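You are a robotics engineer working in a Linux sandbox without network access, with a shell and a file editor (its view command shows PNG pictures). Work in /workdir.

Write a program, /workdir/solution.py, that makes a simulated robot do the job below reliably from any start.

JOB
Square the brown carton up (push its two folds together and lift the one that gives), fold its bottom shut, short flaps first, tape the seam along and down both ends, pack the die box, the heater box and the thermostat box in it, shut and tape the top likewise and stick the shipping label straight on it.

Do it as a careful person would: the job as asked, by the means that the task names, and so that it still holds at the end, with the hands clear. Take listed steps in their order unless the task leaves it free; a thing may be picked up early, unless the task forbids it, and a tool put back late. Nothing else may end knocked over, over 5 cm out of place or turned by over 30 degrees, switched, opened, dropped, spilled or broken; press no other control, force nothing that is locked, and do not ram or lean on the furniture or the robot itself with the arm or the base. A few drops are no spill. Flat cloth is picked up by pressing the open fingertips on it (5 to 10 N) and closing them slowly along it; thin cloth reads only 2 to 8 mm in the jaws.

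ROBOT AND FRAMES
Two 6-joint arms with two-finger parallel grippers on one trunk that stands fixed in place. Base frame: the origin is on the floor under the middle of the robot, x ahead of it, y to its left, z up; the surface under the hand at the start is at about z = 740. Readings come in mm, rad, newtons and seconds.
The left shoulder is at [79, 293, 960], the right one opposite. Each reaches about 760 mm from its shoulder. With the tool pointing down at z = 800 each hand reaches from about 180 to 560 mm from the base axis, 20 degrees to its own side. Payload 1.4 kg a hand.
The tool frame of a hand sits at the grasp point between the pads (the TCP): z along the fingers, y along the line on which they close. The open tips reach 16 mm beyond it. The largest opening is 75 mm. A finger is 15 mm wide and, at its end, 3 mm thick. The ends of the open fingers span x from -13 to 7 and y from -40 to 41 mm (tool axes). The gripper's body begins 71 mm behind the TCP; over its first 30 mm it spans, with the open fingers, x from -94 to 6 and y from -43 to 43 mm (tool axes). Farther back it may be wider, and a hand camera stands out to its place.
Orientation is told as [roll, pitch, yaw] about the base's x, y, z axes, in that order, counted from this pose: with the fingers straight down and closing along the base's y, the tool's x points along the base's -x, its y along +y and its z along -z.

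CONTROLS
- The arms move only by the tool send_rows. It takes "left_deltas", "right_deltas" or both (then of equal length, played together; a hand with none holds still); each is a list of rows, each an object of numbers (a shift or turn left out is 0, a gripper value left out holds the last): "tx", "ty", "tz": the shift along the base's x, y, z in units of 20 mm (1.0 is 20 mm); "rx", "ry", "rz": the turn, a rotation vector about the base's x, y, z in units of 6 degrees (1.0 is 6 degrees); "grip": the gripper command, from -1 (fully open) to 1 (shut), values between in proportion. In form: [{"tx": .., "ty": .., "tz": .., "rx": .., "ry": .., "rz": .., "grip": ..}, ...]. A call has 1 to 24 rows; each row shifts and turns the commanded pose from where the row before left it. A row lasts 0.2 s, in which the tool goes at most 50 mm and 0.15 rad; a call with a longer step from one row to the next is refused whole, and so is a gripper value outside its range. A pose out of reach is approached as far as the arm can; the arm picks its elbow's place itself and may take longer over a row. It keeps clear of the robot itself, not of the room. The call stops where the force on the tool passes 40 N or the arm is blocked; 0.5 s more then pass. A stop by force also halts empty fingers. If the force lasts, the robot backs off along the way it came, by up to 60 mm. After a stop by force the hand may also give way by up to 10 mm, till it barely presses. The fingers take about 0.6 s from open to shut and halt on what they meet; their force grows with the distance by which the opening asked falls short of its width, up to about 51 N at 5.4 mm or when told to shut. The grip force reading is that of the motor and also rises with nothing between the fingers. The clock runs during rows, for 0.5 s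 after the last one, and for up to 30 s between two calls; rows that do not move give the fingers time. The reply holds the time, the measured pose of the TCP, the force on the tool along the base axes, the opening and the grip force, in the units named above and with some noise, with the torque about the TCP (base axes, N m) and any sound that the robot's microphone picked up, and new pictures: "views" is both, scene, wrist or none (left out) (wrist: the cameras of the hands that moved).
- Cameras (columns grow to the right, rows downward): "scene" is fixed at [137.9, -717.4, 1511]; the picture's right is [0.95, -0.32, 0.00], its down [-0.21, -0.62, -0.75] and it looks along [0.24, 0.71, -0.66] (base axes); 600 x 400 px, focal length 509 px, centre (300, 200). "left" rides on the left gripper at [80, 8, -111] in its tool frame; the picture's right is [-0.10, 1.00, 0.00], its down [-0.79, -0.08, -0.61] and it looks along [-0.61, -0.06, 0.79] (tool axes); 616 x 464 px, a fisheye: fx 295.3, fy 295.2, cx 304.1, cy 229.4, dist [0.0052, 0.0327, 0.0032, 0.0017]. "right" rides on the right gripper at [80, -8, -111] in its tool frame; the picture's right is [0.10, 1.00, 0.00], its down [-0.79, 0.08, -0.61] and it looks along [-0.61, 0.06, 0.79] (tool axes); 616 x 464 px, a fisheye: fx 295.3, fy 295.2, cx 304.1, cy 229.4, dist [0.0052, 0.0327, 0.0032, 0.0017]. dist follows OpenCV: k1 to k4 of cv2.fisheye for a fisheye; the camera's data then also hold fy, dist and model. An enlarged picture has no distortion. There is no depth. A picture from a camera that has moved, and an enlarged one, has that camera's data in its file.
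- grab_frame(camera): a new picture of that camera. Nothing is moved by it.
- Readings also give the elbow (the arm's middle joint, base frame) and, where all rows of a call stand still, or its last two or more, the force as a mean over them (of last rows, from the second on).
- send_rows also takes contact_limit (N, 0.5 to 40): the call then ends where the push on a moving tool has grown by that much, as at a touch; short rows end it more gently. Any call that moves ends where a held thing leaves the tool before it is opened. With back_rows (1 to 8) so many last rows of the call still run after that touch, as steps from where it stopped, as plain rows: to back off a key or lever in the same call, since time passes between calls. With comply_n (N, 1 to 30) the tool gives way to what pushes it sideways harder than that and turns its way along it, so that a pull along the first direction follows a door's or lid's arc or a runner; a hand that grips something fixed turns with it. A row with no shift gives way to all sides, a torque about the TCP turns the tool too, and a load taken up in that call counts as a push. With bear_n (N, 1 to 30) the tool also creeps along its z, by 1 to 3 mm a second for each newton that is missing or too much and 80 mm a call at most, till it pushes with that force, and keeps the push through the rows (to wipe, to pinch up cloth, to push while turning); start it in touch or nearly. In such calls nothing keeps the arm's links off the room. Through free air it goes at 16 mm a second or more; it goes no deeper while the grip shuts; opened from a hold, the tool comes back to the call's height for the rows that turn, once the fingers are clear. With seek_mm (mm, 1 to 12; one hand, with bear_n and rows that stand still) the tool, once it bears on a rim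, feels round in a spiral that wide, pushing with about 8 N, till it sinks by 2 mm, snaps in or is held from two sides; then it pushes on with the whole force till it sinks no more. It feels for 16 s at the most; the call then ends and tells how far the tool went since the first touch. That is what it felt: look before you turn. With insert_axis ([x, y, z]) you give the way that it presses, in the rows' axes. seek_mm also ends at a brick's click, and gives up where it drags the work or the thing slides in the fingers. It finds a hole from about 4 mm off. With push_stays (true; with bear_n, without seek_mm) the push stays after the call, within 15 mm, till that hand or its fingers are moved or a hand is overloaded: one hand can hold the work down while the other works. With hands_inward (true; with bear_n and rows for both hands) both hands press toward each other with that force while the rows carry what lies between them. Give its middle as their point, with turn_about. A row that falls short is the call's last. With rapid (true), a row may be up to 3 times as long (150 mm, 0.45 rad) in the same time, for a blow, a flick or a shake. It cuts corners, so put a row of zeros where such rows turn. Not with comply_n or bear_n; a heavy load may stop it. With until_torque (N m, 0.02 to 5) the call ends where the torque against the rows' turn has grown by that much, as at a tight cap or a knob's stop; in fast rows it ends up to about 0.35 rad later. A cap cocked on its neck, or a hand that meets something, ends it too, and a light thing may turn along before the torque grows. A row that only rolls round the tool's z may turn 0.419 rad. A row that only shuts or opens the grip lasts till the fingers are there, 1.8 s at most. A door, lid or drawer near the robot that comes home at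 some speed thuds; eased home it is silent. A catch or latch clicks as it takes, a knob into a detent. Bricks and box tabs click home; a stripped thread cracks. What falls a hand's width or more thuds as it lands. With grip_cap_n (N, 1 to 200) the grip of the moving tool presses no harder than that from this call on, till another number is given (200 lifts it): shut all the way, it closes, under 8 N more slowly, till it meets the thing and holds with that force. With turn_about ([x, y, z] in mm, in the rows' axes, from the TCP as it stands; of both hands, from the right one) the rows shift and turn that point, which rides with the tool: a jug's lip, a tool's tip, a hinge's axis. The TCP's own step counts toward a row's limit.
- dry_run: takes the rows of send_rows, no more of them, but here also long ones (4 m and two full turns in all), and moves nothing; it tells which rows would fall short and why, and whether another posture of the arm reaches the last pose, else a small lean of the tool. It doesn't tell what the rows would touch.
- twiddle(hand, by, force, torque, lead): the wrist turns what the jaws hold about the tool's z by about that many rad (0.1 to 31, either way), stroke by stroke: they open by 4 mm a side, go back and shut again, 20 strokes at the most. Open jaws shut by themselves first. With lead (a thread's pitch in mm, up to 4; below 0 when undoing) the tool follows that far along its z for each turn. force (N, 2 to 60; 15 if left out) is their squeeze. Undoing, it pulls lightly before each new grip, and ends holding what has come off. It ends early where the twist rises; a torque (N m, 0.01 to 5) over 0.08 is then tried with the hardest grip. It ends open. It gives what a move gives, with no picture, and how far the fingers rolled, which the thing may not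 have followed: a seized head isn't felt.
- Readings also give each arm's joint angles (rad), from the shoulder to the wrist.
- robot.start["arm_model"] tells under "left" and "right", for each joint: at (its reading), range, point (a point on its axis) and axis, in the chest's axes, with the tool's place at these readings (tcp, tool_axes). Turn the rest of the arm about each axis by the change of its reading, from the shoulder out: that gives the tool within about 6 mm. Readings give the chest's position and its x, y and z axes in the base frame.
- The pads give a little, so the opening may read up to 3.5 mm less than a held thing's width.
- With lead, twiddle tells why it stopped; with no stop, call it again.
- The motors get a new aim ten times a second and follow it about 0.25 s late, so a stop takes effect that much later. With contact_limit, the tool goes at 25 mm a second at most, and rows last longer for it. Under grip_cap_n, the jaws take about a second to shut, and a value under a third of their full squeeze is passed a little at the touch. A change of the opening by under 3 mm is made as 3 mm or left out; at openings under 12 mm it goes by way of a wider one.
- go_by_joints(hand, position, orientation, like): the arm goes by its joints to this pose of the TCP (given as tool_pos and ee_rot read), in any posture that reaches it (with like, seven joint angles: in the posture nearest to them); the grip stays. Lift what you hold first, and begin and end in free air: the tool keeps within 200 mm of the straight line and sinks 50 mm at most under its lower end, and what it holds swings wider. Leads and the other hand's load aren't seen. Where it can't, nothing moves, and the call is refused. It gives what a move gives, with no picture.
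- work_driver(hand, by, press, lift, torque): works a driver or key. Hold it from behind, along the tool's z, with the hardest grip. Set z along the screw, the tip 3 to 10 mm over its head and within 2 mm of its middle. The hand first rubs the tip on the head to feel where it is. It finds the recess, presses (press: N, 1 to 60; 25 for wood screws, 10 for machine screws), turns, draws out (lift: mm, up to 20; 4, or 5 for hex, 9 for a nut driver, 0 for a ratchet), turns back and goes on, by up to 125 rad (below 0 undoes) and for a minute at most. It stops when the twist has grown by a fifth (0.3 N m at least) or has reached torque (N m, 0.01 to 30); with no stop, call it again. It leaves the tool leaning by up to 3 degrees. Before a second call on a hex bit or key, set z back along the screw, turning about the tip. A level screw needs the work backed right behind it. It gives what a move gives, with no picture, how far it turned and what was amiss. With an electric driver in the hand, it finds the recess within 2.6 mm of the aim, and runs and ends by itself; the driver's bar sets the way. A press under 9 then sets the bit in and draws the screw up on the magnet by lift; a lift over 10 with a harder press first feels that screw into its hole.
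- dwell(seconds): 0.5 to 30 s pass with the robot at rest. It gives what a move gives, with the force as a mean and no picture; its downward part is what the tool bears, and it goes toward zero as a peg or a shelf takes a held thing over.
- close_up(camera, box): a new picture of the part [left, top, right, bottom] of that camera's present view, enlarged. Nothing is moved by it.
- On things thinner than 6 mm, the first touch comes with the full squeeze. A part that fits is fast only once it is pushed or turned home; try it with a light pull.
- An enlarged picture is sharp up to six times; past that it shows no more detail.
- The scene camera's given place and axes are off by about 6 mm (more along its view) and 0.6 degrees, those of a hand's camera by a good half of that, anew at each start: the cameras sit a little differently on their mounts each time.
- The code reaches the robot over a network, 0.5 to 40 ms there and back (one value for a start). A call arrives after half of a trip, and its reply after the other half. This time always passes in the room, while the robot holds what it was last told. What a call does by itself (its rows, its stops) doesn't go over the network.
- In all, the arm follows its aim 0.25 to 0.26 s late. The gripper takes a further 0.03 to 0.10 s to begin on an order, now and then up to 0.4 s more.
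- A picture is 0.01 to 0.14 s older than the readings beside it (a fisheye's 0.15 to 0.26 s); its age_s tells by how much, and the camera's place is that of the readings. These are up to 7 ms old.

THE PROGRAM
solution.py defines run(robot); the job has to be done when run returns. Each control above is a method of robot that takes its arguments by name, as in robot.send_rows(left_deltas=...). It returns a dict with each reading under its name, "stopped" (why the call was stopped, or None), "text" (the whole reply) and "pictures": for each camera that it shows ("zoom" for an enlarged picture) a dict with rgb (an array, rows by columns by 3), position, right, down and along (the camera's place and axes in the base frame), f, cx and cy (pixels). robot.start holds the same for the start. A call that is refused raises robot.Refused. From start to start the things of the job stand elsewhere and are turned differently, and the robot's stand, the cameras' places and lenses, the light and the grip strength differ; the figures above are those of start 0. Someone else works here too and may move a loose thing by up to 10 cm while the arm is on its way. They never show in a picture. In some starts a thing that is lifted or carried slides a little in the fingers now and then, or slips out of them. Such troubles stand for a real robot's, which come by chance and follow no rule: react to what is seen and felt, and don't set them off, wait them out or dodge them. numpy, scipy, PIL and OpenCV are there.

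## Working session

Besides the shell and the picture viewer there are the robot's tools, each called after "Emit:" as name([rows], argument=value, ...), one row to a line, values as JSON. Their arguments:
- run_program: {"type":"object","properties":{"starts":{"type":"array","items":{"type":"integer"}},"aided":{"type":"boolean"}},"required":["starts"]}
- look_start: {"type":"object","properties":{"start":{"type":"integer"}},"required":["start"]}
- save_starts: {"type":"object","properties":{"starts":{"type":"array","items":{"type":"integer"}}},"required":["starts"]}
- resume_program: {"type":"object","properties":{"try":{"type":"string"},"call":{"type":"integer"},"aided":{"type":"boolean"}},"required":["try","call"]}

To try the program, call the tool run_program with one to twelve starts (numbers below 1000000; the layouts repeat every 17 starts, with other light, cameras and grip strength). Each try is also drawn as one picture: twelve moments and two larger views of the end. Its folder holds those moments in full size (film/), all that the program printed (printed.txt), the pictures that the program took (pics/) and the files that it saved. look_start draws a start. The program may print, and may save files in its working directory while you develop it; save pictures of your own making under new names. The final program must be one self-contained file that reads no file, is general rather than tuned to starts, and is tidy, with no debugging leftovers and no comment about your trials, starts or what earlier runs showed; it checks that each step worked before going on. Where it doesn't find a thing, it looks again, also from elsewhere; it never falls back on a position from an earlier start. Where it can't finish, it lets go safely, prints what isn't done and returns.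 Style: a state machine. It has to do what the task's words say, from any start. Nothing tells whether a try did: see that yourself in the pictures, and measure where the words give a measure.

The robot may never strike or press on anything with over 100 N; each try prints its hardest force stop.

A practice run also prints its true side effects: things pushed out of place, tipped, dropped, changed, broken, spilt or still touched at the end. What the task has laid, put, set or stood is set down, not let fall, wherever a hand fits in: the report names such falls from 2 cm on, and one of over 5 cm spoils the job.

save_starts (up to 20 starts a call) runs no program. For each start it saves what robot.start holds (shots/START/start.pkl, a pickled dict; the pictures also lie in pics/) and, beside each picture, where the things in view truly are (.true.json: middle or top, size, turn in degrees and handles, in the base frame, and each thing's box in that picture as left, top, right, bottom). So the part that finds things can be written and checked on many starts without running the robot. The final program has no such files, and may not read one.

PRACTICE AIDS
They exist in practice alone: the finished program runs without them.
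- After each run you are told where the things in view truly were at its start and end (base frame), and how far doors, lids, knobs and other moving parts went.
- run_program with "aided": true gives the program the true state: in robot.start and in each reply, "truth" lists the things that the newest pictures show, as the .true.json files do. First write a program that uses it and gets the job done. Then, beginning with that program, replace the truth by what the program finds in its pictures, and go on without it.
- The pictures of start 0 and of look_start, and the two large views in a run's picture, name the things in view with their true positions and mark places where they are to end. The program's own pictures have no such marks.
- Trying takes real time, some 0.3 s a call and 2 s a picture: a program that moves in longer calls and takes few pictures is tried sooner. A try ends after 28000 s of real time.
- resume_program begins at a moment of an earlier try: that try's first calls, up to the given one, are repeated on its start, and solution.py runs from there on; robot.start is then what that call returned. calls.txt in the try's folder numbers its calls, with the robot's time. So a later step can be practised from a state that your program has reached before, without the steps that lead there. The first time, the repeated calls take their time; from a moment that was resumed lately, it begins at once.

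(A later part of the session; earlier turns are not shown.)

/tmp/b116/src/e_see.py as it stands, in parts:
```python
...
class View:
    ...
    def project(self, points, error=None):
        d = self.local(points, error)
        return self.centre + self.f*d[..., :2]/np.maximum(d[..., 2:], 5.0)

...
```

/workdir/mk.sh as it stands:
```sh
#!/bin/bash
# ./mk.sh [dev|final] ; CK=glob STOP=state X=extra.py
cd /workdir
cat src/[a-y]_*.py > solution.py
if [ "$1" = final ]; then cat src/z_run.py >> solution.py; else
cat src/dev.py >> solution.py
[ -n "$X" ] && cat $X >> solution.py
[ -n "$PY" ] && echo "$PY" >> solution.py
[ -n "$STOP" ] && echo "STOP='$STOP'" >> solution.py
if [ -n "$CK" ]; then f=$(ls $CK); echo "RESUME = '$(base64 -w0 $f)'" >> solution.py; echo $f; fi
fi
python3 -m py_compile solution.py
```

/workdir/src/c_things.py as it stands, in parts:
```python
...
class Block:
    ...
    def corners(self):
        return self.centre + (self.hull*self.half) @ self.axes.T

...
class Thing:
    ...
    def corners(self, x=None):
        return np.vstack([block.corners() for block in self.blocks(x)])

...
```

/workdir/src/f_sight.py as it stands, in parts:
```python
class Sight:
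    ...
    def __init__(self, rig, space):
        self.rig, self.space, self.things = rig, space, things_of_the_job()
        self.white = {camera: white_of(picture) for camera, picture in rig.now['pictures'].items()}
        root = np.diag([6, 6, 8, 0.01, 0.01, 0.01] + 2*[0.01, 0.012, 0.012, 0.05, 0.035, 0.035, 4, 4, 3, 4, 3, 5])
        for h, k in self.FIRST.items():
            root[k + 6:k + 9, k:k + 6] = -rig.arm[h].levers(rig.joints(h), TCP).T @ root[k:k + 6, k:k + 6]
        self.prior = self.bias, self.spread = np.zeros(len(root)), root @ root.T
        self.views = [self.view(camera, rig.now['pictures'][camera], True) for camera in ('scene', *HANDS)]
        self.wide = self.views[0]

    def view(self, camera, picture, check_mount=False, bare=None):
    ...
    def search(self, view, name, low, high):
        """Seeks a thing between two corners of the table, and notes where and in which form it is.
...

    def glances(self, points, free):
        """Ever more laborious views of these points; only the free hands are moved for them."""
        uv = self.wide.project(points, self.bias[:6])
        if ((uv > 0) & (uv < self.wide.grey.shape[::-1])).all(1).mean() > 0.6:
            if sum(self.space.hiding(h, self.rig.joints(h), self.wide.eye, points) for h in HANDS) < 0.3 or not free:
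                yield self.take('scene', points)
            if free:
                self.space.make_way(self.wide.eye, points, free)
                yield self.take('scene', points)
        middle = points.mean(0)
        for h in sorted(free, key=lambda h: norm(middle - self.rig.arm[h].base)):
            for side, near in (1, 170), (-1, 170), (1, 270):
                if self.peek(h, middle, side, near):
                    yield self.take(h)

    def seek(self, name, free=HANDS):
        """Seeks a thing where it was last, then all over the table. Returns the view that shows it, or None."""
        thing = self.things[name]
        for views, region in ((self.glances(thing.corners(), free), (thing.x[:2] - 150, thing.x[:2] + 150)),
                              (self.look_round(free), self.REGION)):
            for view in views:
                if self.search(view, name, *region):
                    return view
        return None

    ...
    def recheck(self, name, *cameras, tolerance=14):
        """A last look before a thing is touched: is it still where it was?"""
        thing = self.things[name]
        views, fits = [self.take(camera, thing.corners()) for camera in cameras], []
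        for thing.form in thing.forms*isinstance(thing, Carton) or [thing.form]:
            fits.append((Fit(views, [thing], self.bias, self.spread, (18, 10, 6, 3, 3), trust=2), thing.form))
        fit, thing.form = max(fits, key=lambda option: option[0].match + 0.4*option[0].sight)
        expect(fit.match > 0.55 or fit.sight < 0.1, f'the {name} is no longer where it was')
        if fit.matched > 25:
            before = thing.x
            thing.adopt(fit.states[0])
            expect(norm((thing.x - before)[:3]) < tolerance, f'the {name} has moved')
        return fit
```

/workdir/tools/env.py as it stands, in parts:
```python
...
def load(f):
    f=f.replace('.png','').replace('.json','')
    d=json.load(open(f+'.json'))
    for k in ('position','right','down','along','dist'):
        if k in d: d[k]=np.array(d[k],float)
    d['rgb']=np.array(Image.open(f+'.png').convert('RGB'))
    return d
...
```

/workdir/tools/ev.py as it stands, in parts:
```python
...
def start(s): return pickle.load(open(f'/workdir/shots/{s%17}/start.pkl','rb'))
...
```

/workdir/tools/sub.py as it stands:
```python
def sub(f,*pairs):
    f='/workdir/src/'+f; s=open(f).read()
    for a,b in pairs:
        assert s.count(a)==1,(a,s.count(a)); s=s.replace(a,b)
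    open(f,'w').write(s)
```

View /tmp/m.png

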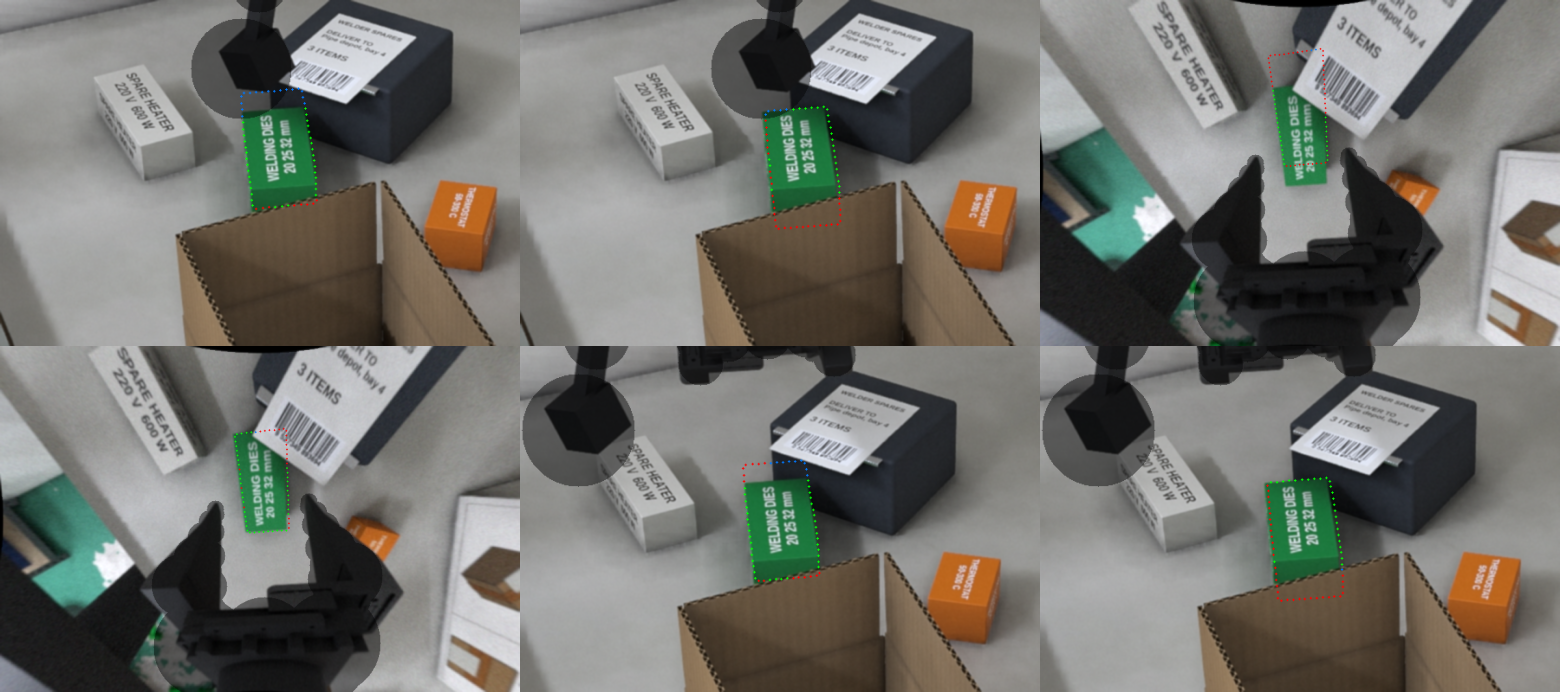

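```bash
cd /workdir; python - <<'E'
exec(open('tools/sub.py').read())
sub('f_sight.py',
("        self.wide = self.views[0]\n","        self.wide, self.misses = self.views[0], collections.Counter()\n"),
("""    def glances(self, points, free):
        \"\"\"Ever more laborious views of these points; only the free hands are moved for them.\"\"\"
        uv = self.wide.project(points, self.bias[:6])
        if ((uv > 0)""","""    def glances(self, points, free, from_near):
        \"\"\"Ever more laborious views of these points; only the free hands are moved for them.\"\"\"
        uv = self.wide.project(points, self.bias[:6])
        if not from_near and ((uv > 0)"""),
("""        \"\"\"Seeks a thing where it was last, then all over the table. Returns the view that shows it, or None.\"\"\"
        thing = self.things[name]
        for views, region in ((self.glances(thing.corners(), free), (""","""        \"\"\"Seeks a thing where it was last, then all over the table. Returns the view that shows it, or None.

        A small thing that last looks have missed again and again is sought from near by: the scene camera may be misled.\"\"\"
        thing, from_near = self.things[name], name != 'carton' and self.misses[name] > 1
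        for views, region in ((self.glances(thing.corners(), free, from_near), ("""),
("""        thing = self.things[name]
        views, fits = [""","""        thing = self.things[name]
        self.misses[name] += 1
        views, fits = ["""),
("""f'the {name} has moved')
        return fit""","""f'the {name} has moved')
        self.misses[name] = 0
        return fit"""))
E
grep -n "glances" src/*.py tools/*.py | cut -c1-140; grep -h -A1 "TEXT.*arm was blocked;" runs/1[01]*/log.txt runs/12*/log.txt | grep -v TEXT | grep -v "^--" | cut -c1-190; grep -n -B1 -A10 "def stand_aside" src/g_skill.py
```

```text
src/dev.py:9:    return '<'.join(f'{f.name}:{f.lineno}' for f in traceback.extract_stack()[:-2][::-1] if f.name not in ('go','move','<lambda
src/f_sight.py:171:    def glances(self, points, free, from_near):
src/f_sight.py:191:        for views, region in ((self.glances(thing.corners(), free, from_near), (thing.x[:2] - 150, thing.x[:2] + 150)),
[266] t430 tape_end:2105 | l [358 -74 960] e[0 0 0] r0 F[ 0 0 -1] g70 | r [ 472 -221 838] e[0 0 0] r0 F[-1 0 -3] g22
[160] t243 overbend:2027<square_up:1940 | l [331 282 885] e[0 0 0] r0 F[0 0 0] g0
[194] t320 back_off:1589<recover:1690 MARGIN-18 | l [301 288 932] e[0 0 0] r0 F[ 1 -0 1] g0 | r [ 338 -129 920] e[0 0 0] r0 F[-1 -0 -1] g0
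[195] t321 back_off:1589<recover:1690 MARGIN-21 | l [303 288 938] e[0 0 0] r0 F[2 1 0] g0 | r [ 341 -150 927] e[0 0 0] r0 F[-1 -0 -0] g0
[197] t325 back_off:1589<recover:1690 MARGIN-22 | l [307 288 941] e[0 0 0] r0 F[2 0 0] g0 | r [ 348 -190 929] e[0 0 0] r0 F[-0 -0 0] g0
[320] t525 tape_end:2108 | l [345 -90 961] e[0 0 0] r0 F[0 1 0] g70 | r [ 471 -215 834] e[0 0 0] r0 F[-1 0 -3] g22
[366] t605 tape_end:2108 | r [ 466 -225 836] e[0 0 0] r0 F[-1 0 -4] g22
[474] t743 lower:1548<pack:2218 | l [450 -73 867] e[0 0 0] r0 F[-2 -0 8] g51
[248] t427 make_way:767<stand_aside:1292<check_tape:216 | l [ 355 189 1213] e[0 0 0] r0 F[ 0 0 -0] g70 | r [ 19 -835 1138] e[0 0 0] r0 F[ 0 1 -1] g52
[763] t1170 make_way:775<stand_aside:1308<check_tape:218 | l [269 217 967] e[0 0 0] r0 F[1 0 0] g70 | r [ 15 -837 1137] e[0 0 0] r0 F[0 1 1] g52
29-
30:    def stand_aside(self, *hands):
31-        self.space.make_way(self.sight.wide.eye, self.carton.corners(), hands, 270)
32-
33-    def lean(self, h, slants, spots, later=(), twists=(0, -25, 25)):
34-        """Axes in which shut fingers best reach these spots (a place and the heading of the push), as for a push along x.
35-
36-        At the later spots the carton has come along."""
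37-        options = grid(slants, range(-30, 55, 10), twists, (1, -1))
38-        R = np.array([frame(V(tand(slant), side*tand(pitch), -1), y=-side*EX) @ rz(twist) for slant, pitch, twist, side in options])
39-        rate = np.min([self.space.rate(h, at, rz(a) @ R, gap=0, tips=False, **{how: ['carton']})
40-                       for how, places in (('touching', spots), ('without', later)) for at, a in places], 0)
```

```bash
cd /workdir; grep -H "make_way" runs/1[01]*/log.txt runs/12*/log.txt | python -c "
import sys,re
import collections
for l in sys.stdin:
    m=re.search(r'\| r \[\s*(-?\d+)\s+(-?\d+)\s+(-?\d+)\] (e\[.*?\])',l)
    if m and int(m[1])<120: print(l.split('/')[1],m[1],m[2],m[3],m[4])
" | sort -k2,2n | head -24; python - <<'E'
import pickle
s=pickle.load(open('/workdir/shots/0/start.pkl','rb')); import numpy as np; print(np.degrees(s['arm_model']['right']['range']).round())
E
grep -B3 -A3 "r \[ 19 -835 1138\]" runs/*/log.txt | cut -c1-220
```

```text
120_start67 -43 -756 999 e[ 4.3 -1.7 5.5]
120_start67 -23 -804 890 e[ 1 -1.3 2.5]
120_start67 -14 -577 1108 e[0.9 0.3 3 ]
120_start66 -7 -585 1109 e[-0.3 0.6 3.1]
114_start43 -6 -595 1213 e[0.4 3.3 1.7]
109_start33 2 -845 1151 e[ 1.8 -0.9 2.6]
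113_start4 2 -788 1024 e[ 2.4 -2.7 6.8]
116_start50 4 -844 1150 e[-1.1 1.7 1.2]
114_start39 7 -832 1143 e[-0.1 1.4 2 ]
116_start50 7 -844 1152 e[1.5 1.3 3.3]
116_start50 7 -845 1149 e[1.7 1 0.7]
120_start66 8 -586 1102 e[ 2.7 -1.8 3.2]
102_start22 9 -833 1138 e[ 3.3 -1.3 -2.5]
114_start37 9 -834 1150 e[1.1 1.8 0.5]
114_start39 9 -830 1143 e[1.7 3.8 1.5]
120_start67 13 -763 992 e[-2.1 2.6 -1.4]
121_start73 14 -833 1145 e[ 1.3 -0.1 5.7]
121_start77 14 -838 1139 e[1.3 0.1 3 ]
121_start77 15 -837 1137 e[0 0 0]
120_start67 16 -576 1103 e[-1 -0.7 9.1]
120_start67 16 -763 994 e[1.5 1.9 0.7]
120_start67 17 -763 994 e[2.2 2.2 0.6]
110_start26 19 -837 1136 e[ 5.5 -0.4 -1.2]
114_start43 19 -834 1137 e[ 1.3 1.6 -0.6]
[[-148.  173.]
 [ -88.  118.]
 [   0.    0.]
 [   2.  175.]
 [ -88.   88.]
 [   2.  178.]
 [-118.  118.]]
runs/114_start43/log.txt-[247] t423 leave:1588<put:1582<tape_end:2155 | r [ 341 -633 829] e[ 4.3 -0.6 5.6] r2 F[ 1 1 -1] g52
runs/114_start43/log.txt-=== check_tape call 247 t423
runs/114_start43/log.txt-[248] TEXT ['stopped in row 15 (right hand): the arm was blocked; the commanded pose is now the measured one']
runs/114_start43/log.txt:[248] t427 make_way:767<stand_aside:1292<check_tape:216 | l [ 355 189 1213] e[0 0 0] r0 F[ 0 0 -0] g70 | r [ 19 -835 1138] e[0 0 0] r0 F[ 0 1 -1] g52
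runs/114_start43/log.txt-TROUBLE the left and right hand was stopped: stopped in row 15 (right hand): the arm was blocked; the commanded pose is now the measured one ['check_tape:2160', 'stand_aside:1292', 'make_way:767'
runs/114_start43/log.txt-=== check_tape call 248 t427
runs/114_start43/log.txt-[249] t429 back_off:1604<recover:1705 | l [ 359 136 1259] e[ 4.5 -3.3 -3.1] r1 F[ 0 1 -4] g70 | r [ 31 -754 1200] e[-1.3 0.7 5.4] r1 F[-1 -1 -0] g52
```

```bash
cd /workdir; PY="MAXT=16" ./mk.sh; timeout 300 python tools/dry.py 6 2>&1 | tail -3 | cut -c1-200
```

```text
6: ready_un m19; ready_un m99; make_rom di(c0) m24; make_rom m99; squareup m28 a47; squareup m99; stand_up m19; fold_sap m16; fold_sap m27; creaseps m27; fold_lap m27; fold_lap m35 a50; tape_end m28 a
```

Emit:
run_program(starts=[93,91,80,82,96,85,83,98], aided=true)

```text
start 93: the program ran to its end; ended at 951 s after 597 calls; force stops 1, the hardest at 40 N; side effects: heater box was let fall 5 cm into its place; picture: runs/122_start93/film.png
truly, at the start (base frame, mm): brown carton middle [412.0, -149.0, 742.0], turned -93.0 degrees; die box middle [450.0, 51.0, 760.0], turned 145.0 degrees; brown carton inside top [367.0, -146.0, 813.0], turned -93.0 degrees; heater box middle [411.0, 180.0, 758.0], turned 82.0 degrees; thermostat box middle [645.0, 18.0, 759.0], turned 116.0 degrees; shipping label middle [587.0, 185.0, 815.0], turned -90.0 degrees; brown carton left bottom flap middle [331.0, -114.0, 748.0], turned to 0.0 degrees (shut 90.0, open 0.0); brown carton front bottom flap middle [326.0, -144.0, 742.0], turned to 0.0 degrees (shut 90.0, open 0.0); brown carton left wall middle [413.0, -119.0, 748.0], turned to 2.0 degrees (shut 90.0, open 0.0); brown carton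 back bottom flap middle [318.0, -284.0, 751.0], turned to 0.0 degrees (shut 90.0, open 0.0); brown carton left top flap middle [496.0, -124.0, 748.0], turned to 0.0 degrees (shut 90.0, open 0.0); brown carton back wall middle [404.0, -289.0, 751.0], turned to 178.0 degrees (shut 90.0, open 0.0); brown carton front top flap middle [498.0, -154.0, 742.0], turned to 0.0 degrees (shut 90.0, open 0.0); brown carton back top flap middle [490.0, -293.0, 751.0], turned to 0.0 degrees (shut 90.0, open 0.0); label feeder middle [613.0, 185.0, 777.0], turned -90.0 degrees
truly, at the end (base frame, mm): brown carton middle [356.0, -4.0, 792.0], turned 43.0 degrees; die box middle [465.0, -53.0, 767.0], turned 41.0 degrees; brown carton inside top [405.0, -56.0, 748.0], turned 43.0 degrees; heater box middle [450.0, 178.0, 758.0], turned 67.0 degrees; thermostat box middle [645.0, 18.0, 759.0], turned 116.0 degrees; shipping label middle [587.0, 185.0, 815.0], turned -90.0 degrees; red tape gun middle [535.0, -556.0, 769.0], turned 27.0 degrees; label feeder middle [613.0, 185.0, 777.0], turned -90.0 degrees; brown carton right top flap middle [481.0, 14.0, 875.0], turned to 1.1 degrees (shut 90.0, open 0.0)
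truly, parts that move: brown carton left bottom flap turns from 90 (shut) to 0 (open) degrees: 0 at the start, 0 to 141.1 on the way, 89.9 at the end; brown carton front bottom flap turns from 90 (shut) to 0 (open) degrees: 0 at the start, 0 to 90.4 on the way, 90.2 at the end; brown carton left wall turns from 90 (shut) to 0 (open) degrees: 2 at the start, 2 to 135 on the way, 88 at the end; brown carton back bottom flap turns from 90 (shut) to 0 (open) degrees: 0 at the start, -0.3 to 90.4 on the way, 90.2 at the end; brown carton left top flap turns from 90 (shut) to 0 (open) degrees: 0 at the start, 0 to 1.4 on the way, 1.4 at the end; brown carton back wall turns from 90 (shut) to 0 (open) degrees: 178 at the start, 45 to 178 on the way, 92 at the end; brown carton front top flap turns from 90 (shut) to 0 (open) degrees: 0 at the start, -1.3 to 3.5 on the way, 0.2 at the end; brown carton back top flap turns from 90 (shut) to 0 (open) degrees: 0 at the start, 0 to 5.3 on the way, 0.5 at the end
tape end: the right hand was stopped: stopped in row 24 (right hand): the held thing left the tool; the commanded pose is now the measured one
pack: the left hand was stopped: stopped in row 7 (left hand): the held thing left the tool; the commanded pose is now the measured one
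pack: the hand doesn't get down to the heater box
pack: the left hand was stopped: stopped in row 4 (left hand): the force on the tool passed its limit at 40 N (the readings are from after the stop); the commanded pose is now the measured one
pack: the hand doesn't get down to the heater box
pack: the hand doesn't get down to the heater box
pack: the hand doesn't get down to the heater box
pack: the hand doesn't get down to the heater box
Not done: pack the boxes, shut the top, tape the top, stick the label on straight
calls 597 t 951

start 91: the program ran to its end; ended at 1298 s after 813 calls; force stops 0; side effects: none; picture: runs/122_start91/film.png
truly, at the start (base frame, mm): brown carton middle [443.0, -40.0, 742.0], turned -69.0 degrees; die box middle [438.0, 140.0, 760.0], turned -147.0 degrees; brown carton inside top [402.0, -55.0, 813.0], turned -69.0 degrees; heater box middle [418.0, 330.0, 758.0], turned -87.0 degrees; thermostat box middle [602.0, 91.0, 759.0], turned -126.0 degrees; shipping label middle [577.0, 272.0, 815.0], turned -53.0 degrees; brown carton left bottom flap middle [356.0, -41.0, 748.0], turned to 0.0 degrees (shut 90.0, open 0.0); brown carton front bottom flap middle [363.0, -70.0, 742.0], turned to 0.0 degrees (shut 90.0, open 0.0); brown carton left wall middle [433.0, -11.0, 748.0], turned to 2.0 degrees (shut 90.0, open 0.0); brown carton back bottom flap middle [412.0, -201.0, 751.0], turned to 0.0 degrees (shut 90.0, open 0.0); brown carton back wall middle [493.0, -171.0, 751.0], turned to 178.0 degrees (shut 90.0, open 0.0); brown carton left top flap middle [510.0, 18.0, 748.0], turned to 0.0 degrees (shut 90.0, open 0.0); brown carton front top flap middle [524.0, -9.0, 742.0], turned to 0.0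 degrees (shut 90.0, open 0.0); brown carton back top flap middle [573.0, -140.0, 751.0], turned to 0.0 degrees (shut 90.0, open 0.0); label feeder middle [598.0, 288.0, 777.0], turned -53.0 degrees; red tape gun middle [523.0, -363.0, 769.0], turned 23.0 degrees
truly, at the end (base frame, mm): brown carton middle [481.0, -90.0, 792.0], turned -68.0 degrees; shipping label middle [391.0, -132.0, 845.0], turned -159.0 degrees; label feeder middle [598.0, 288.0, 777.0], turned -53.0 degrees; red tape gun middle [529.0, -363.0, 769.0], turned 24.0 degrees
truly, parts that move: brown carton left bottom flap turns from 90 (shut) to 0 (open) degrees: 0 at the start, 0 to 141.1 on the way, 89.7 at the end; brown carton front bottom flap turns from 90 (shut) to 0 (open) degrees: 0 at the start, 0 to 90.4 on the way, 90 at the end; brown carton left wall turns from 90 (shut) to 0 (open) degrees: 2 at the start, 2 to 135 on the way, 88.9 at the end; brown carton back bottom flap turns from 90 (shut) to 0 (open) degrees: 0 at the start, 0 to 90.3 on the way, 90 at the end; brown carton back wall turns from 90 (shut) to 0 (open) degrees: 178 at the start, 45 to 178 on the way, 91.1 at the end; brown carton left top flap turns from 90 (shut) to 0 (open) degrees: 0 at the start, 0 to 138.3 on the way, 90 at the end; brown carton front top flap turns from 90 (shut) to 0 (open) degrees: 0 at the start, -1.5 to 90.4 on the way, 90.2 at the end; brown carton back top flap turns from 90 (shut) to 0 (open) degrees: 0 at the start, 0 to 90.4 on the way, 90.3 at the end
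pack: the heater box is no longer where it was
The job is done.
calls 813 t 1298

start 80: the program ran to its end; ended at 1412 s after 878 calls; force stops 0; side effects: none; picture: runs/122_start80/film.png
truly, at the start (base frame, mm): brown carton middle [390.0, -30.0, 742.0], turned -90.0 degrees; die box middle [497.0, 123.0, 760.0], turned -1.0 degrees; brown carton inside top [345.0, -30.0, 813.0], turned -90.0 degrees; heater box middle [336.0, 335.0, 758.0], turned 151.0 degrees; thermostat box middle [305.0, 233.0, 759.0], turned 179.0 degrees; shipping label middle [510.0, 245.0, 815.0], turned -90.0 degrees; brown carton left bottom flap middle [308.0, 0.0, 748.0], turned to 0.0 degrees (shut 90.0, open 0.0); brown carton front bottom flap middle [304.0, -30.0, 742.0], turned to 0.0 degrees (shut 90.0, open 0.0); brown carton left wall middle [390.0, 0.0, 748.0], turned to 2.0 degrees (shut 90.0, open 0.0); brown carton back bottom flap middle [304.0, -170.0, 751.0], turned to 0.0 degrees (shut 90.0, open 0.0); label feeder middle [536.0, 245.0, 777.0], turned -90.0 degrees; brown carton back wall middle [390.0, -170.0, 751.0], turned to 178.0 degrees (shut 90.0, open 0.0); brown carton left top flap middle [472.0, 0.0, 748.0], turned to 0.0 degrees (shut 90.0, open 0.0); brown carton front top flap middle [476.0, -30.0, 742.0], turned to 0.0 degrees (shut 90.0, open 0.0); brown carton back top flap middle [476.0, -170.0, 751.0], turned to 0.0 degrees (shut 90.0, open 0.0)
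truly, at the end (base frame, mm): brown carton middle [469.0, -84.0, 792.0], turned -66.0 degrees; shipping label middle [374.0, -126.0, 845.0], turned -158.0 degrees; red tape gun middle [422.0, -418.0, 769.0], turned 10.0 degrees; brown carton right wall middle [444.0, -207.0, 792.0], turned to 89.0 degrees (shut 90.0, open 0.0); brown carton right top flap middle [429.0, -175.0, 839.0], turned to 89.9 degrees (shut 90.0, open 0.0); brown carton back wall middle [338.0, -144.0, 792.0], turned to 91.0 degrees (shut 90.0, open 0.0); brown carton back top flap middle [371.0, -129.0, 843.0], turned to 89.9 degrees (shut 90.0, open 0.0); brown carton back bottom flap middle [371.0, -129.0, 742.0], turned to 90.0 degrees (shut 90.0, open 0.0); brown carton front top flap middle [436.0, -98.0, 843.0], turned to 90.2 degrees (shut 90.0, open 0.0); brown carton left top flap middle [377.0, -53.0, 839.0], turned to 89.9 degrees (shut 90.0, open 0.0); label feeder middle [536.0, 245.0, 777.0], turned -90.0 degrees; brown carton left wall middle [362.0, -20.0, 792.0], turned to 89.0 degrees (shut 90.0, open 0.0)
truly, parts that move: brown carton left bottom flap turns from 90 (shut) to 0 (open) degrees: 0 at the start, 0 to 141.5 on the way, 89.7 at the end; brown carton front bottom flap turns from 90 (shut) to 0 (open) degrees: 0 at the start, 0 to 90.4 on the way, 90 at the end; brown carton left wall turns from 90 (shut) to 0 (open) degrees: 2 at the start, 2 to 135 on the way, 89 at the end; brown carton back bottom flap turns from 90 (shut) to 0 (open) degrees: 0 at the start, -0.2 to 90.3 on the way, 90 at the end; brown carton back wall turns from 90 (shut) to 0 (open) degrees: 178 at the start, 45 to 178 on the way, 91 at the end; brown carton left top flap turns from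 90 (shut) to 0 (open) degrees: 0 at the start, 0 to 138.5 on the way, 89.9 at the end; brown carton front top flap turns from 90 (shut) to 0 (open) degrees: 0 at the start, -3 to 90.4 on the way, 90.2 at the end; brown carton back top flap turns from 90 (shut) to 0 (open) degrees: 0 at the start, 0 to 90.4 on the way, 89.9 at the end
tape end: the right hand was stopped: stopped in row 11 (right hand): the held thing left the tool; the commanded pose is now the measured one
check tape: the tape isn't on the seam
The job is done.
calls 878 t 1412

start 82: the program ran to its end; ended at 1320 s after 828 calls; force stops 0; side effects: none; picture: runs/122_start82/film.png
truly, at the start (base frame, mm): die box middle [263.0, 126.0, 760.0], turned -93.0 degrees; brown carton inside top [371.0, -52.0, 813.0], turned -128.0 degrees; heater box middle [386.0, 138.0, 758.0], turned 60.0 degrees; thermostat box middle [355.0, 311.0, 759.0], turned 38.0 degrees; shipping label middle [520.0, 193.0, 815.0], turned -103.0 degrees; brown carton back bottom flap middle [252.0, -136.0, 751.0], turned to 0.0 degrees (shut 90.0, open 0.0); brown carton front bottom flap middle [338.0, -26.0, 742.0], turned to 0.0 degrees (shut 90.0, open 0.0); brown carton back wall middle [320.0, -190.0, 751.0], turned to 178.0 degrees (shut 90.0, open 0.0); brown carton left bottom flap middle [360.0, -5.0, 748.0], turned to 0.0 degrees (shut 90.0, open 0.0); brown carton left wall middle [425.0, -56.0, 748.0], turned to 2.0 degrees (shut 90.0, open 0.0); brown carton back top flap middle [388.0, -243.0, 751.0], turned to 0.0 degrees (shut 90.0, open 0.0); brown carton front top flap middle [474.0, -133.0, 742.0], turned to 0.0 degrees (shut 90.0, open 0.0); brown carton left top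 flap middle [490.0, -107.0, 748.0], turned to 0.0 degrees (shut 90.0, open 0.0); label feeder middle [545.0, 187.0, 777.0], turned -103.0 degrees; leaflet middle [686.0, -141.0, 873.0], turned -91.0 degrees
truly, at the end (base frame, mm): brown carton middle [462.0, -116.0, 792.0], turned -88.0 degrees; shipping label middle [364.0, -125.0, 845.0], turned -178.0 degrees; red tape gun middle [487.0, -469.0, 769.0], turned 8.0 degrees; brown carton right wall middle [393.0, -221.0, 792.0], turned to 88.9 degrees (shut 90.0, open 0.0); brown carton right top flap middle [392.0, -186.0, 839.0], turned to 89.8 degrees (shut 90.0, open 0.0); brown carton back top flap middle [354.0, -122.0, 843.0], turned to 90.2 degrees (shut 90.0, open 0.0); brown carton front top flap middle [426.0, -117.0, 843.0], turned to 90.2 degrees (shut 90.0, open 0.0); brown carton back wall middle [318.0, -123.0, 792.0], turned to 91.1 degrees (shut 90.0, open 0.0); brown carton back bottom flap middle [354.0, -122.0, 742.0], turned to 90.0 degrees (shut 90.0, open 0.0); leaflet middle [686.0, -141.0, 873.0], turned -91.0 degrees; brown carton left top flap middle [388.0, -53.0, 839.0], turned to 89.8 degrees (shut 90.0, open 0.0)
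truly, parts that move: brown carton back bottom flap turns from 90 (shut) to 0 (open) degrees: 0 at the start, -0.1 to 90.4 on the way, 90 at the end; brown carton front bottom flap turns from 90 (shut) to 0 (open) degrees: 0 at the start, 0 to 90.4 on the way, 90 at the end; brown carton back wall turns from 90 (shut) to 0 (open) degrees: 178 at the start, 45 to 178 on the way, 91.1 at the end; brown carton left bottom flap turns from 90 (shut) to 0 (open) degrees: 0 at the start, 0 to 141.2 on the way, 89.7 at the end; brown carton left wall turns from 90 (shut) to 0 (open) degrees: 2 at the start, 2 to 135 on the way, 88.9 at the end; brown carton back top flap turns from 90 (shut) to 0 (open) degrees: 0 at the start, 0 to 90.4 on the way, 90.2 at the end; brown carton front top flap turns from 90 (shut) to 0 (open) degrees: 0 at the start, -1.9 to 90.4 on the way, 90.2 at the end; brown carton left top flap turns from 90 (shut) to 0 (open) degrees: 0 at the start, 0 to 138.5 on the way, 89.8 at the end
fold long flap: the left and right hand was stopped: stopped in row 13 (left hand): the arm was blocked (hand on something outside); the commanded pose is now the measured one
tape end: the left and right hand was stopped: stopped in row 8 (left hand): the arm was blocked (hand on something outside); the commanded pose is now the measured one
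check tape: the tape isn't on the seam
The job is done.
calls 828 t 1320

start 96: the program ran to its end; ended at 1388 s after 877 calls; force stops 0; side effects: none; picture: runs/122_start96/film.png
truly, at the start (base frame, mm): die box middle [212.0, 156.0, 760.0], turned -121.0 degrees; brown carton inside top [430.0, -81.0, 813.0], turned 179.0 degrees; heater box middle [341.0, 222.0, 758.0], turned -165.0 degrees; thermostat box middle [443.0, 64.0, 759.0], turned -47.0 degrees; shipping label middle [460.0, 195.0, 815.0], turned -90.0 degrees; brown carton back wall middle [289.0, -122.0, 751.0], turned to 178.0 degrees (shut 90.0, open 0.0); brown carton back top flap middle [287.0, -208.0, 751.0], turned to 0.0 degrees (shut 90.0, open 0.0); brown carton front top flap middle [427.0, -212.0, 742.0], turned to 0.0 degrees (shut 90.0, open 0.0); brown carton left top flap middle [457.0, -209.0, 748.0], turned to 0.0 degrees (shut 90.0, open 0.0); brown carton left wall middle [459.0, -126.0, 748.0], turned to 2.0 degrees (shut 90.0, open 0.0); label feeder middle [486.0, 195.0, 777.0], turned -90.0 degrees; brown carton back bottom flap middle [291.0, -36.0, 751.0], turned to 0.0 degrees (shut 90.0, open 0.0); brown carton front bottom flap middle [431.0, -39.0, 742.0], turned to 0.0 degrees (shut 90.0, open 0.0); brown carton left bottom flap middle [461.0, -44.0, 748.0], turned to 0.0 degrees (shut 90.0, open 0.0); brown carton right bottom flap middle [261.0, -39.0, 744.0], turned to -0.0 degrees (shut 90.0, open 0.0); red tape gun middle [364.0, -466.0, 769.0], turned 10.0 degrees
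truly, at the end (base frame, mm): brown carton middle [451.0, -87.0, 792.0], turned -66.0 degrees; shipping label middle [363.0, -133.0, 845.0], turned -157.0 degrees; red tape gun middle [372.0, -471.0, 769.0], turned 10.0 degrees; label feeder middle [486.0, 195.0, 777.0], turned -90.0 degrees; brown carton right wall middle [427.0, -210.0, 792.0], turned to 89.0 degrees (shut 90.0, open 0.0); brown carton right top flap middle [412.0, -178.0, 839.0], turned to 89.9 degrees (shut 90.0, open 0.0); brown carton left top flap middle [360.0, -56.0, 839.0], turned to 89.9 degrees (shut 90.0, open 0.0); brown carton back wall middle [321.0, -146.0, 792.0], turned to 91.0 degrees (shut 90.0, open 0.0); brown carton left wall middle [345.0, -23.0, 792.0], turned to 89.0 degrees (shut 90.0, open 0.0); brown carton back top flap middle [353.0, -132.0, 843.0], turned to 90.0 degrees (shut 90.0, open 0.0); brown carton front top flap middle [419.0, -101.0, 843.0], turned to 90.2 degrees (shut 90.0, open 0.0); brown carton back bottom flap middle [353.0, -132.0, 742.0], turned to 90.0 degrees (shut 90.0, open 0.0)
truly, parts that move: brown carton back wall turns from 90 (shut) to 0 (open) degrees: 178 at the start, 45 to 178 on the way, 91 at the end; brown carton back top flap turns from 90 (shut) to 0 (open) degrees: 0 at the start, -1.5 to 90.4 on the way, 90 at the end; brown carton front top flap turns from 90 (shut) to 0 (open) degrees: 0 at the start, -1.7 to 90.4 on the way, 90.2 at the end; brown carton left top flap turns from 90 (shut) to 0 (open) degrees: 0 at the start, 0 to 138.3 on the way, 89.9 at the end; brown carton left wall turns from 90 (shut) to 0 (open) degrees: 2 at the start, 2 to 135 on the way, 89 at the end; brown carton back bottom flap turns from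 90 (shut) to 0 (open) degrees: 0 at the start, 0 to 90.4 on the way, 90 at the end; brown carton front bottom flap turns from 90 (shut) to 0 (open) degrees: 0 at the start, 0 to 90.4 on the way, 90 at the end; brown carton left bottom flap turns from 90 (shut) to 0 (open) degrees: 0 at the start, 0 to 142.4 on the way, 89.7 at the end
pack: the left hand was stopped: stopped in row 6 (left hand): the held thing left the tool; the commanded pose is now the measured one
The job is done.
calls 877 t 1388

start 85: the program ran to its end; ended at 1421 s after 925 calls; force stops 0; side effects: none; picture: runs/122_start85/film.png
truly, at the start (base frame, mm): brown carton middle [304.0, -127.0, 742.0], turned -30.0 degrees; die box middle [359.0, 264.0, 760.0], turned -163.0 degrees; brown carton inside top [281.0, -166.0, 813.0], turned -30.0 degrees; heater box middle [245.0, 66.0, 758.0], turned -157.0 degrees; thermostat box middle [384.0, 99.0, 759.0], turned -127.0 degrees; shipping label middle [517.0, 127.0, 815.0], turned -104.0 degrees; brown carton back wall middle [425.0, -198.0, 751.0], turned to 178.0 degrees (shut 90.0, open 0.0); brown carton back bottom flap middle [381.0, -272.0, 751.0], turned to 0.0 degrees (shut 90.0, open 0.0); brown carton front bottom flap middle [260.0, -202.0, 742.0], turned to 0.0 degrees (shut 90.0, open 0.0); brown carton left wall middle [278.0, -112.0, 748.0], turned to 2.0 degrees (shut 90.0, open 0.0); brown carton left bottom flap middle [236.0, -183.0, 748.0], turned to 0.0 degrees (shut 90.0, open 0.0); brown carton back top flap middle [468.0, -124.0, 751.0], turned to 0.0 degrees (shut 90.0, open 0.0); brown carton front top flap middle [348.0, -53.0, 742.0], turned to 0.0 degrees (shut 90.0, open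 0.0); brown carton left top flap middle [320.0, -41.0, 748.0], turned to 0.0 degrees (shut 90.0, open 0.0); red tape gun middle [414.0, -441.0, 769.0], turned 30.0 degrees; label feeder middle [542.0, 121.0, 777.0], turned -104.0 degrees
truly, at the end (base frame, mm): brown carton middle [465.0, -124.0, 792.0], turned -90.0 degrees; shipping label middle [365.0, -130.0, 845.0], turned -180.0 degrees; red tape gun middle [418.0, -440.0, 769.0], turned 31.0 degrees; brown carton right wall middle [394.0, -227.0, 792.0], turned to 89.2 degrees (shut 90.0, open 0.0); brown carton right top flap middle [393.0, -191.0, 839.0], turned to 90.0 degrees (shut 90.0, open 0.0); brown carton back top flap middle [357.0, -126.0, 843.0], turned to 90.3 degrees (shut 90.0, open 0.0); brown carton back wall middle [321.0, -127.0, 792.0], turned to 90.8 degrees (shut 90.0, open 0.0); brown carton front top flap middle [429.0, -124.0, 843.0], turned to 90.3 degrees (shut 90.0, open 0.0); brown carton back bottom flap middle [357.0, -126.0, 742.0], turned to 90.0 degrees (shut 90.0, open 0.0); leaflet middle [699.0, -225.0, 873.0], turned -90.0 degrees; brown carton left top flap middle [393.0, -59.0, 839.0], turned to 90.0 degrees (shut 90.0, open 0.0); brown carton left bottom flap middle [393.0, -59.0, 745.0], turned to 89.7 degrees (shut 90.0, open 0.0)
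truly, parts that move: brown carton back wall turns from 90 (shut) to 0 (open) degrees: 178 at the start, 45 to 178 on the way, 90.8 at the end; brown carton back bottom flap turns from 90 (shut) to 0 (open) degrees: 0 at the start, 0 to 90.4 on the way, 90 at the end; brown carton front bottom flap turns from 90 (shut) to 0 (open) degrees: 0 at the start, 0 to 90.4 on the way, 90 at the end; brown carton left wall turns from 90 (shut) to 0 (open) degrees: 2 at the start, 2 to 135 on the way, 89.2 at the end; brown carton left bottom flap turns from 90 (shut) to 0 (open) degrees: 0 at the start, 0 to 140.3 on the way, 89.7 at the end; brown carton back top flap turns from 90 (shut) to 0 (open) degrees: 0 at the start, -0.3 to 90.4 on the way, 90.3 at the end; brown carton front top flap turns from 90 (shut) to 0 (open) degrees: 0 at the start, -1.7 to 90.4 on the way, 90.3 at the end; brown carton left top flap turns from 90 (shut) to 0 (open) degrees: 0 at the start, 0 to 138.4 on the way, 90 at the end
square up: the fingers slip over the fold
square up: the fingers slip over the fold
square up: the carton doesn't open
The job is done.
calls 925 t 1421

start 83: the program ran to its end; ended at 1402 s after 899 calls; force stops 0; side effects: none; picture: runs/122_start83/film.png
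truly, at the start (base frame, mm): brown carton middle [337.0, -79.0, 742.0], turned -123.0 degrees; die box middle [240.0, 128.0, 760.0], turned -69.0 degrees; brown carton inside top [300.0, -55.0, 813.0], turned -123.0 degrees; heater box middle [310.0, 338.0, 758.0], turned 105.0 degrees; thermostat box middle [362.0, 154.0, 759.0], turned 119.0 degrees; shipping label middle [481.0, 168.0, 815.0], turned -89.0 degrees; brown carton left bottom flap middle [284.0, -9.0, 748.0], turned to 0.0 degrees (shut 90.0, open 0.0); brown carton front bottom flap middle [265.0, -32.0, 742.0], turned to 0.0 degrees (shut 90.0, open 0.0); brown carton left wall middle [353.0, -54.0, 748.0], turned to 2.0 degrees (shut 90.0, open 0.0); brown carton back bottom flap middle [188.0, -149.0, 751.0], turned to 0.0 degrees (shut 90.0, open 0.0); brown carton back wall middle [261.0, -196.0, 751.0], turned to 178.0 degrees (shut 90.0, open 0.0); label feeder middle [507.0, 168.0, 777.0], turned -89.0 degrees; brown carton left top flap middle [422.0, -99.0, 748.0], turned to 0.0 degrees (shut 90.0, open 0.0); brown carton front top flap middle [409.0, -126.0, 742.0], turned to 0.0 degrees (shut 90.0, open 0.0); brown carton back top flap middle [333.0, -243.0, 751.0], turned to 0.0 degrees (shut 90.0, open 0.0); red tape gun middle [367.0, -413.0, 769.0], turned 15.0 degrees
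truly, at the end (base frame, mm): brown carton middle [457.0, -93.0, 792.0], turned -67.0 degrees; die box middle [369.0, -177.0, 767.0], turned -67.0 degrees; shipping label middle [365.0, -135.0, 845.0], turned -158.0 degrees; red tape gun middle [366.0, -420.0, 769.0], turned 15.0 degrees; brown carton right wall middle [432.0, -216.0, 792.0], turned to 89.0 degrees (shut 90.0, open 0.0); brown carton right top flap middle [417.0, -184.0, 839.0], turned to 90.0 degrees (shut 90.0, open 0.0); brown carton back top flap middle [359.0, -138.0, 843.0], turned to 90.3 degrees (shut 90.0, open 0.0); brown carton back wall middle [326.0, -152.0, 792.0], turned to 91.0 degrees (shut 90.0, open 0.0); brown carton front top flap middle [424.0, -107.0, 843.0], turned to 90.2 degrees (shut 90.0, open 0.0); label feeder middle [507.0, 168.0, 777.0], turned -89.0 degrees; brown carton left top flap middle [366.0, -62.0, 839.0], turned to 90.0 degrees (shut 90.0, open 0.0); brown carton left wall middle [351.0, -29.0, 792.0], turned to 89.0 degrees (shut 90.0, open 0.0)
truly, parts that move: brown carton left bottom flap turns from 90 (shut) to 0 (open) degrees: 0 at the start, 0 to 140.8 on the way, 89.7 at the end; brown carton front bottom flap turns from 90 (shut) to 0 (open) degrees: 0 at the start, 0 to 90.4 on the way, 90 at the end; brown carton left wall turns from 90 (shut) to 0 (open) degrees: 2 at the start, 2 to 135 on the way, 89 at the end; brown carton back bottom flap turns from 90 (shut) to 0 (open) degrees: 0 at the start, 0 to 90.3 on the way, 90 at the end; brown carton back wall turns from 90 (shut) to 0 (open) degrees: 178 at the start, 45 to 178 on the way, 91 at the end; brown carton left top flap turns from 90 (shut) to 0 (open) degrees: 0 at the start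, 0 to 138.5 on the way, 90 at the end; brown carton front top flap turns from 90 (shut) to 0 (open) degrees: 0 at the start, -1.1 to 90.4 on the way, 90.2 at the end; brown carton back top flap turns from 90 (shut) to 0 (open) degrees: 0 at the start, 0 to 90.4 on the way, 90.3 at the end
square up: no free way for the right arm
ready box: the die box is no longer where it was
ready box: the die box is no longer where it was
pack: the die box is no longer where it was
The job is done.
calls 899 t 1402

start 98: the program ran to its end; ended at 2881 s after 670 calls; force stops 0; side effects: sc gun is still touched; picture: runs/122_start98/film.png
truly, at the start (base frame, mm): brown carton middle [409.0, -108.0, 742.0], turned -75.0 degrees; die box middle [382.0, 92.0, 760.0], turned -169.0 degrees; brown carton inside top [366.0, -119.0, 813.0], turned -75.0 degrees; heater box middle [477.0, 219.0, 758.0], turned 117.0 degrees; thermostat box middle [521.0, 88.0, 759.0], turned -83.0 degrees; shipping label middle [693.0, 126.0, 815.0], turned -100.0 degrees; brown carton left bottom flap middle [322.0, -100.0, 748.0], turned to 0.0 degrees (shut 90.0, open 0.0); brown carton front bottom flap middle [326.0, -130.0, 742.0], turned to 0.0 degrees (shut 90.0, open 0.0); brown carton left wall middle [402.0, -79.0, 748.0], turned to 2.0 degrees (shut 90.0, open 0.0); brown carton back bottom flap middle [362.0, -265.0, 751.0], turned to 0.0 degrees (shut 90.0, open 0.0); brown carton left top flap middle [481.0, -58.0, 748.0], turned to 0.0 degrees (shut 90.0, open 0.0); brown carton back wall middle [445.0, -243.0, 751.0], turned to 178.0 degrees (shut 90.0, open 0.0); brown carton front top flap middle [493.0, -86.0, 742.0], turned to 0.0 degrees (shut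 90.0, open 0.0); brown carton back top flap middle [529.0, -221.0, 751.0], turned to 0.0 degrees (shut 90.0, open 0.0); label feeder middle [719.0, 121.0, 777.0], turned -100.0 degrees
truly, at the end (base frame, mm): brown carton middle [548.0, -36.0, 861.0], turned 136.0 degrees; die box middle [363.0, 239.0, 760.0], turned 104.0 degrees; brown carton inside top [498.0, -87.0, 906.0], turned 136.0 degrees; heater box middle [477.0, 219.0, 758.0], turned 117.0 degrees; thermostat box middle [548.0, 297.0, 759.0], turned 90.0 degrees; shipping label middle [693.0, 126.0, 815.0], turned -100.0 degrees; red tape gun middle [220.0, -200.0, 901.0], turned -151.0 degrees; brown carton back wall middle [444.0, -134.0, 861.0], turned to 92.7 degrees (shut 90.0, open 0.0); brown carton back bottom flap middle [468.0, -109.0, 912.0], turned to 89.7 degrees (shut 90.0, open 0.0); brown carton right bottom flap middle [447.0, -40.0, 908.0], turned to 90.0 degrees (shut 90.0, open 0.0); brown carton right wall middle [423.0, -14.0, 861.0], turned to 87.3 degrees (shut 90.0, open 0.0); brown carton back top flap middle [444.0, -134.0, 775.0], turned to 0.0 degrees (shut 90.0, open 0.0); brown carton left bottom flap middle [544.0, -130.0, 908.0], turned to 90.0 degrees (shut 90.0, open 0.0); brown carton right top flap middle [423.0, -14.0, 779.0], turned to -0.0 degrees (shut 90.0, open 0.0); brown carton front bottom flap middle [523.0, -61.0, 912.0], turned to 90.3 degrees (shut 90.0, open 0.0); brown carton left wall middle [569.0, -156.0, 861.0], turned to 87.3 degrees (shut 90.0, open 0.0)
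truly, parts that move: brown carton left bottom flap turns from 90 (shut) to 0 (open) degrees: 0 at the start, 0 to 140.4 on the way, 90 at the end; brown carton front bottom flap turns from 90 (shut) to 0 (open) degrees: 0 at the start, 0 to 90.4 on the way, 90.3 at the end; brown carton left wall turns from 90 (shut) to 0 (open) degrees: 2 at the start, 2 to 135 on the way, 87.3 at the end; brown carton back bottom flap turns from 90 (shut) to 0 (open) degrees: 0 at the start, 0 to 90.3 on the way, 89.7 at the end; brown carton left top flap turns from 90 (shut) to 0 (open) degrees: 0 at the start, 0 to 0 on the way, -0 at the end; brown carton back wall turns from 90 (shut) to 0 (open) degrees: 178 at the start, 45 to 178 on the way, 92.7 at the end; brown carton front top flap turns from 90 (shut) to 0 (open) degrees: 0 at the start, -1.5 to 2 on the way, 1.6 at the end; brown carton back top flap turns from 90 (shut) to 0 (open) degrees: 0 at the start, 0 to 4.9 on the way, 0 at the end
tape end: the right hand was stopped: stopped in row 13 (right hand): the held thing left the tool; the commanded pose is now the measured one
check tape: the tape isn't on the seam
tape end: the right hand was stopped: stopped in row 18 (right hand): the held thing left the tool; the commanded pose is now the measured one
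ready gun: the tape gun is no longer where it was
ready gun: the tape gun is no longer where it was
ready gun: the tape gun is no longer where it was
ready gun: no way to take the tape gun
ready gun: no way to take the tape gun
ready gun: the tape gun is no longer where it was
ready gun: can't find the tape gun
ready gun: no way to take the tape gun
ready gun: can't find the tape gun
ready gun: can't find the tape gun
ready gun: the tape gun is no longer where it was
ready gun: can't find the tape gun
Not done: tape the bottom, pack the boxes, shut the top, tape the top, stick the label on straight, put the tape gun back
calls 670 t 2881
```

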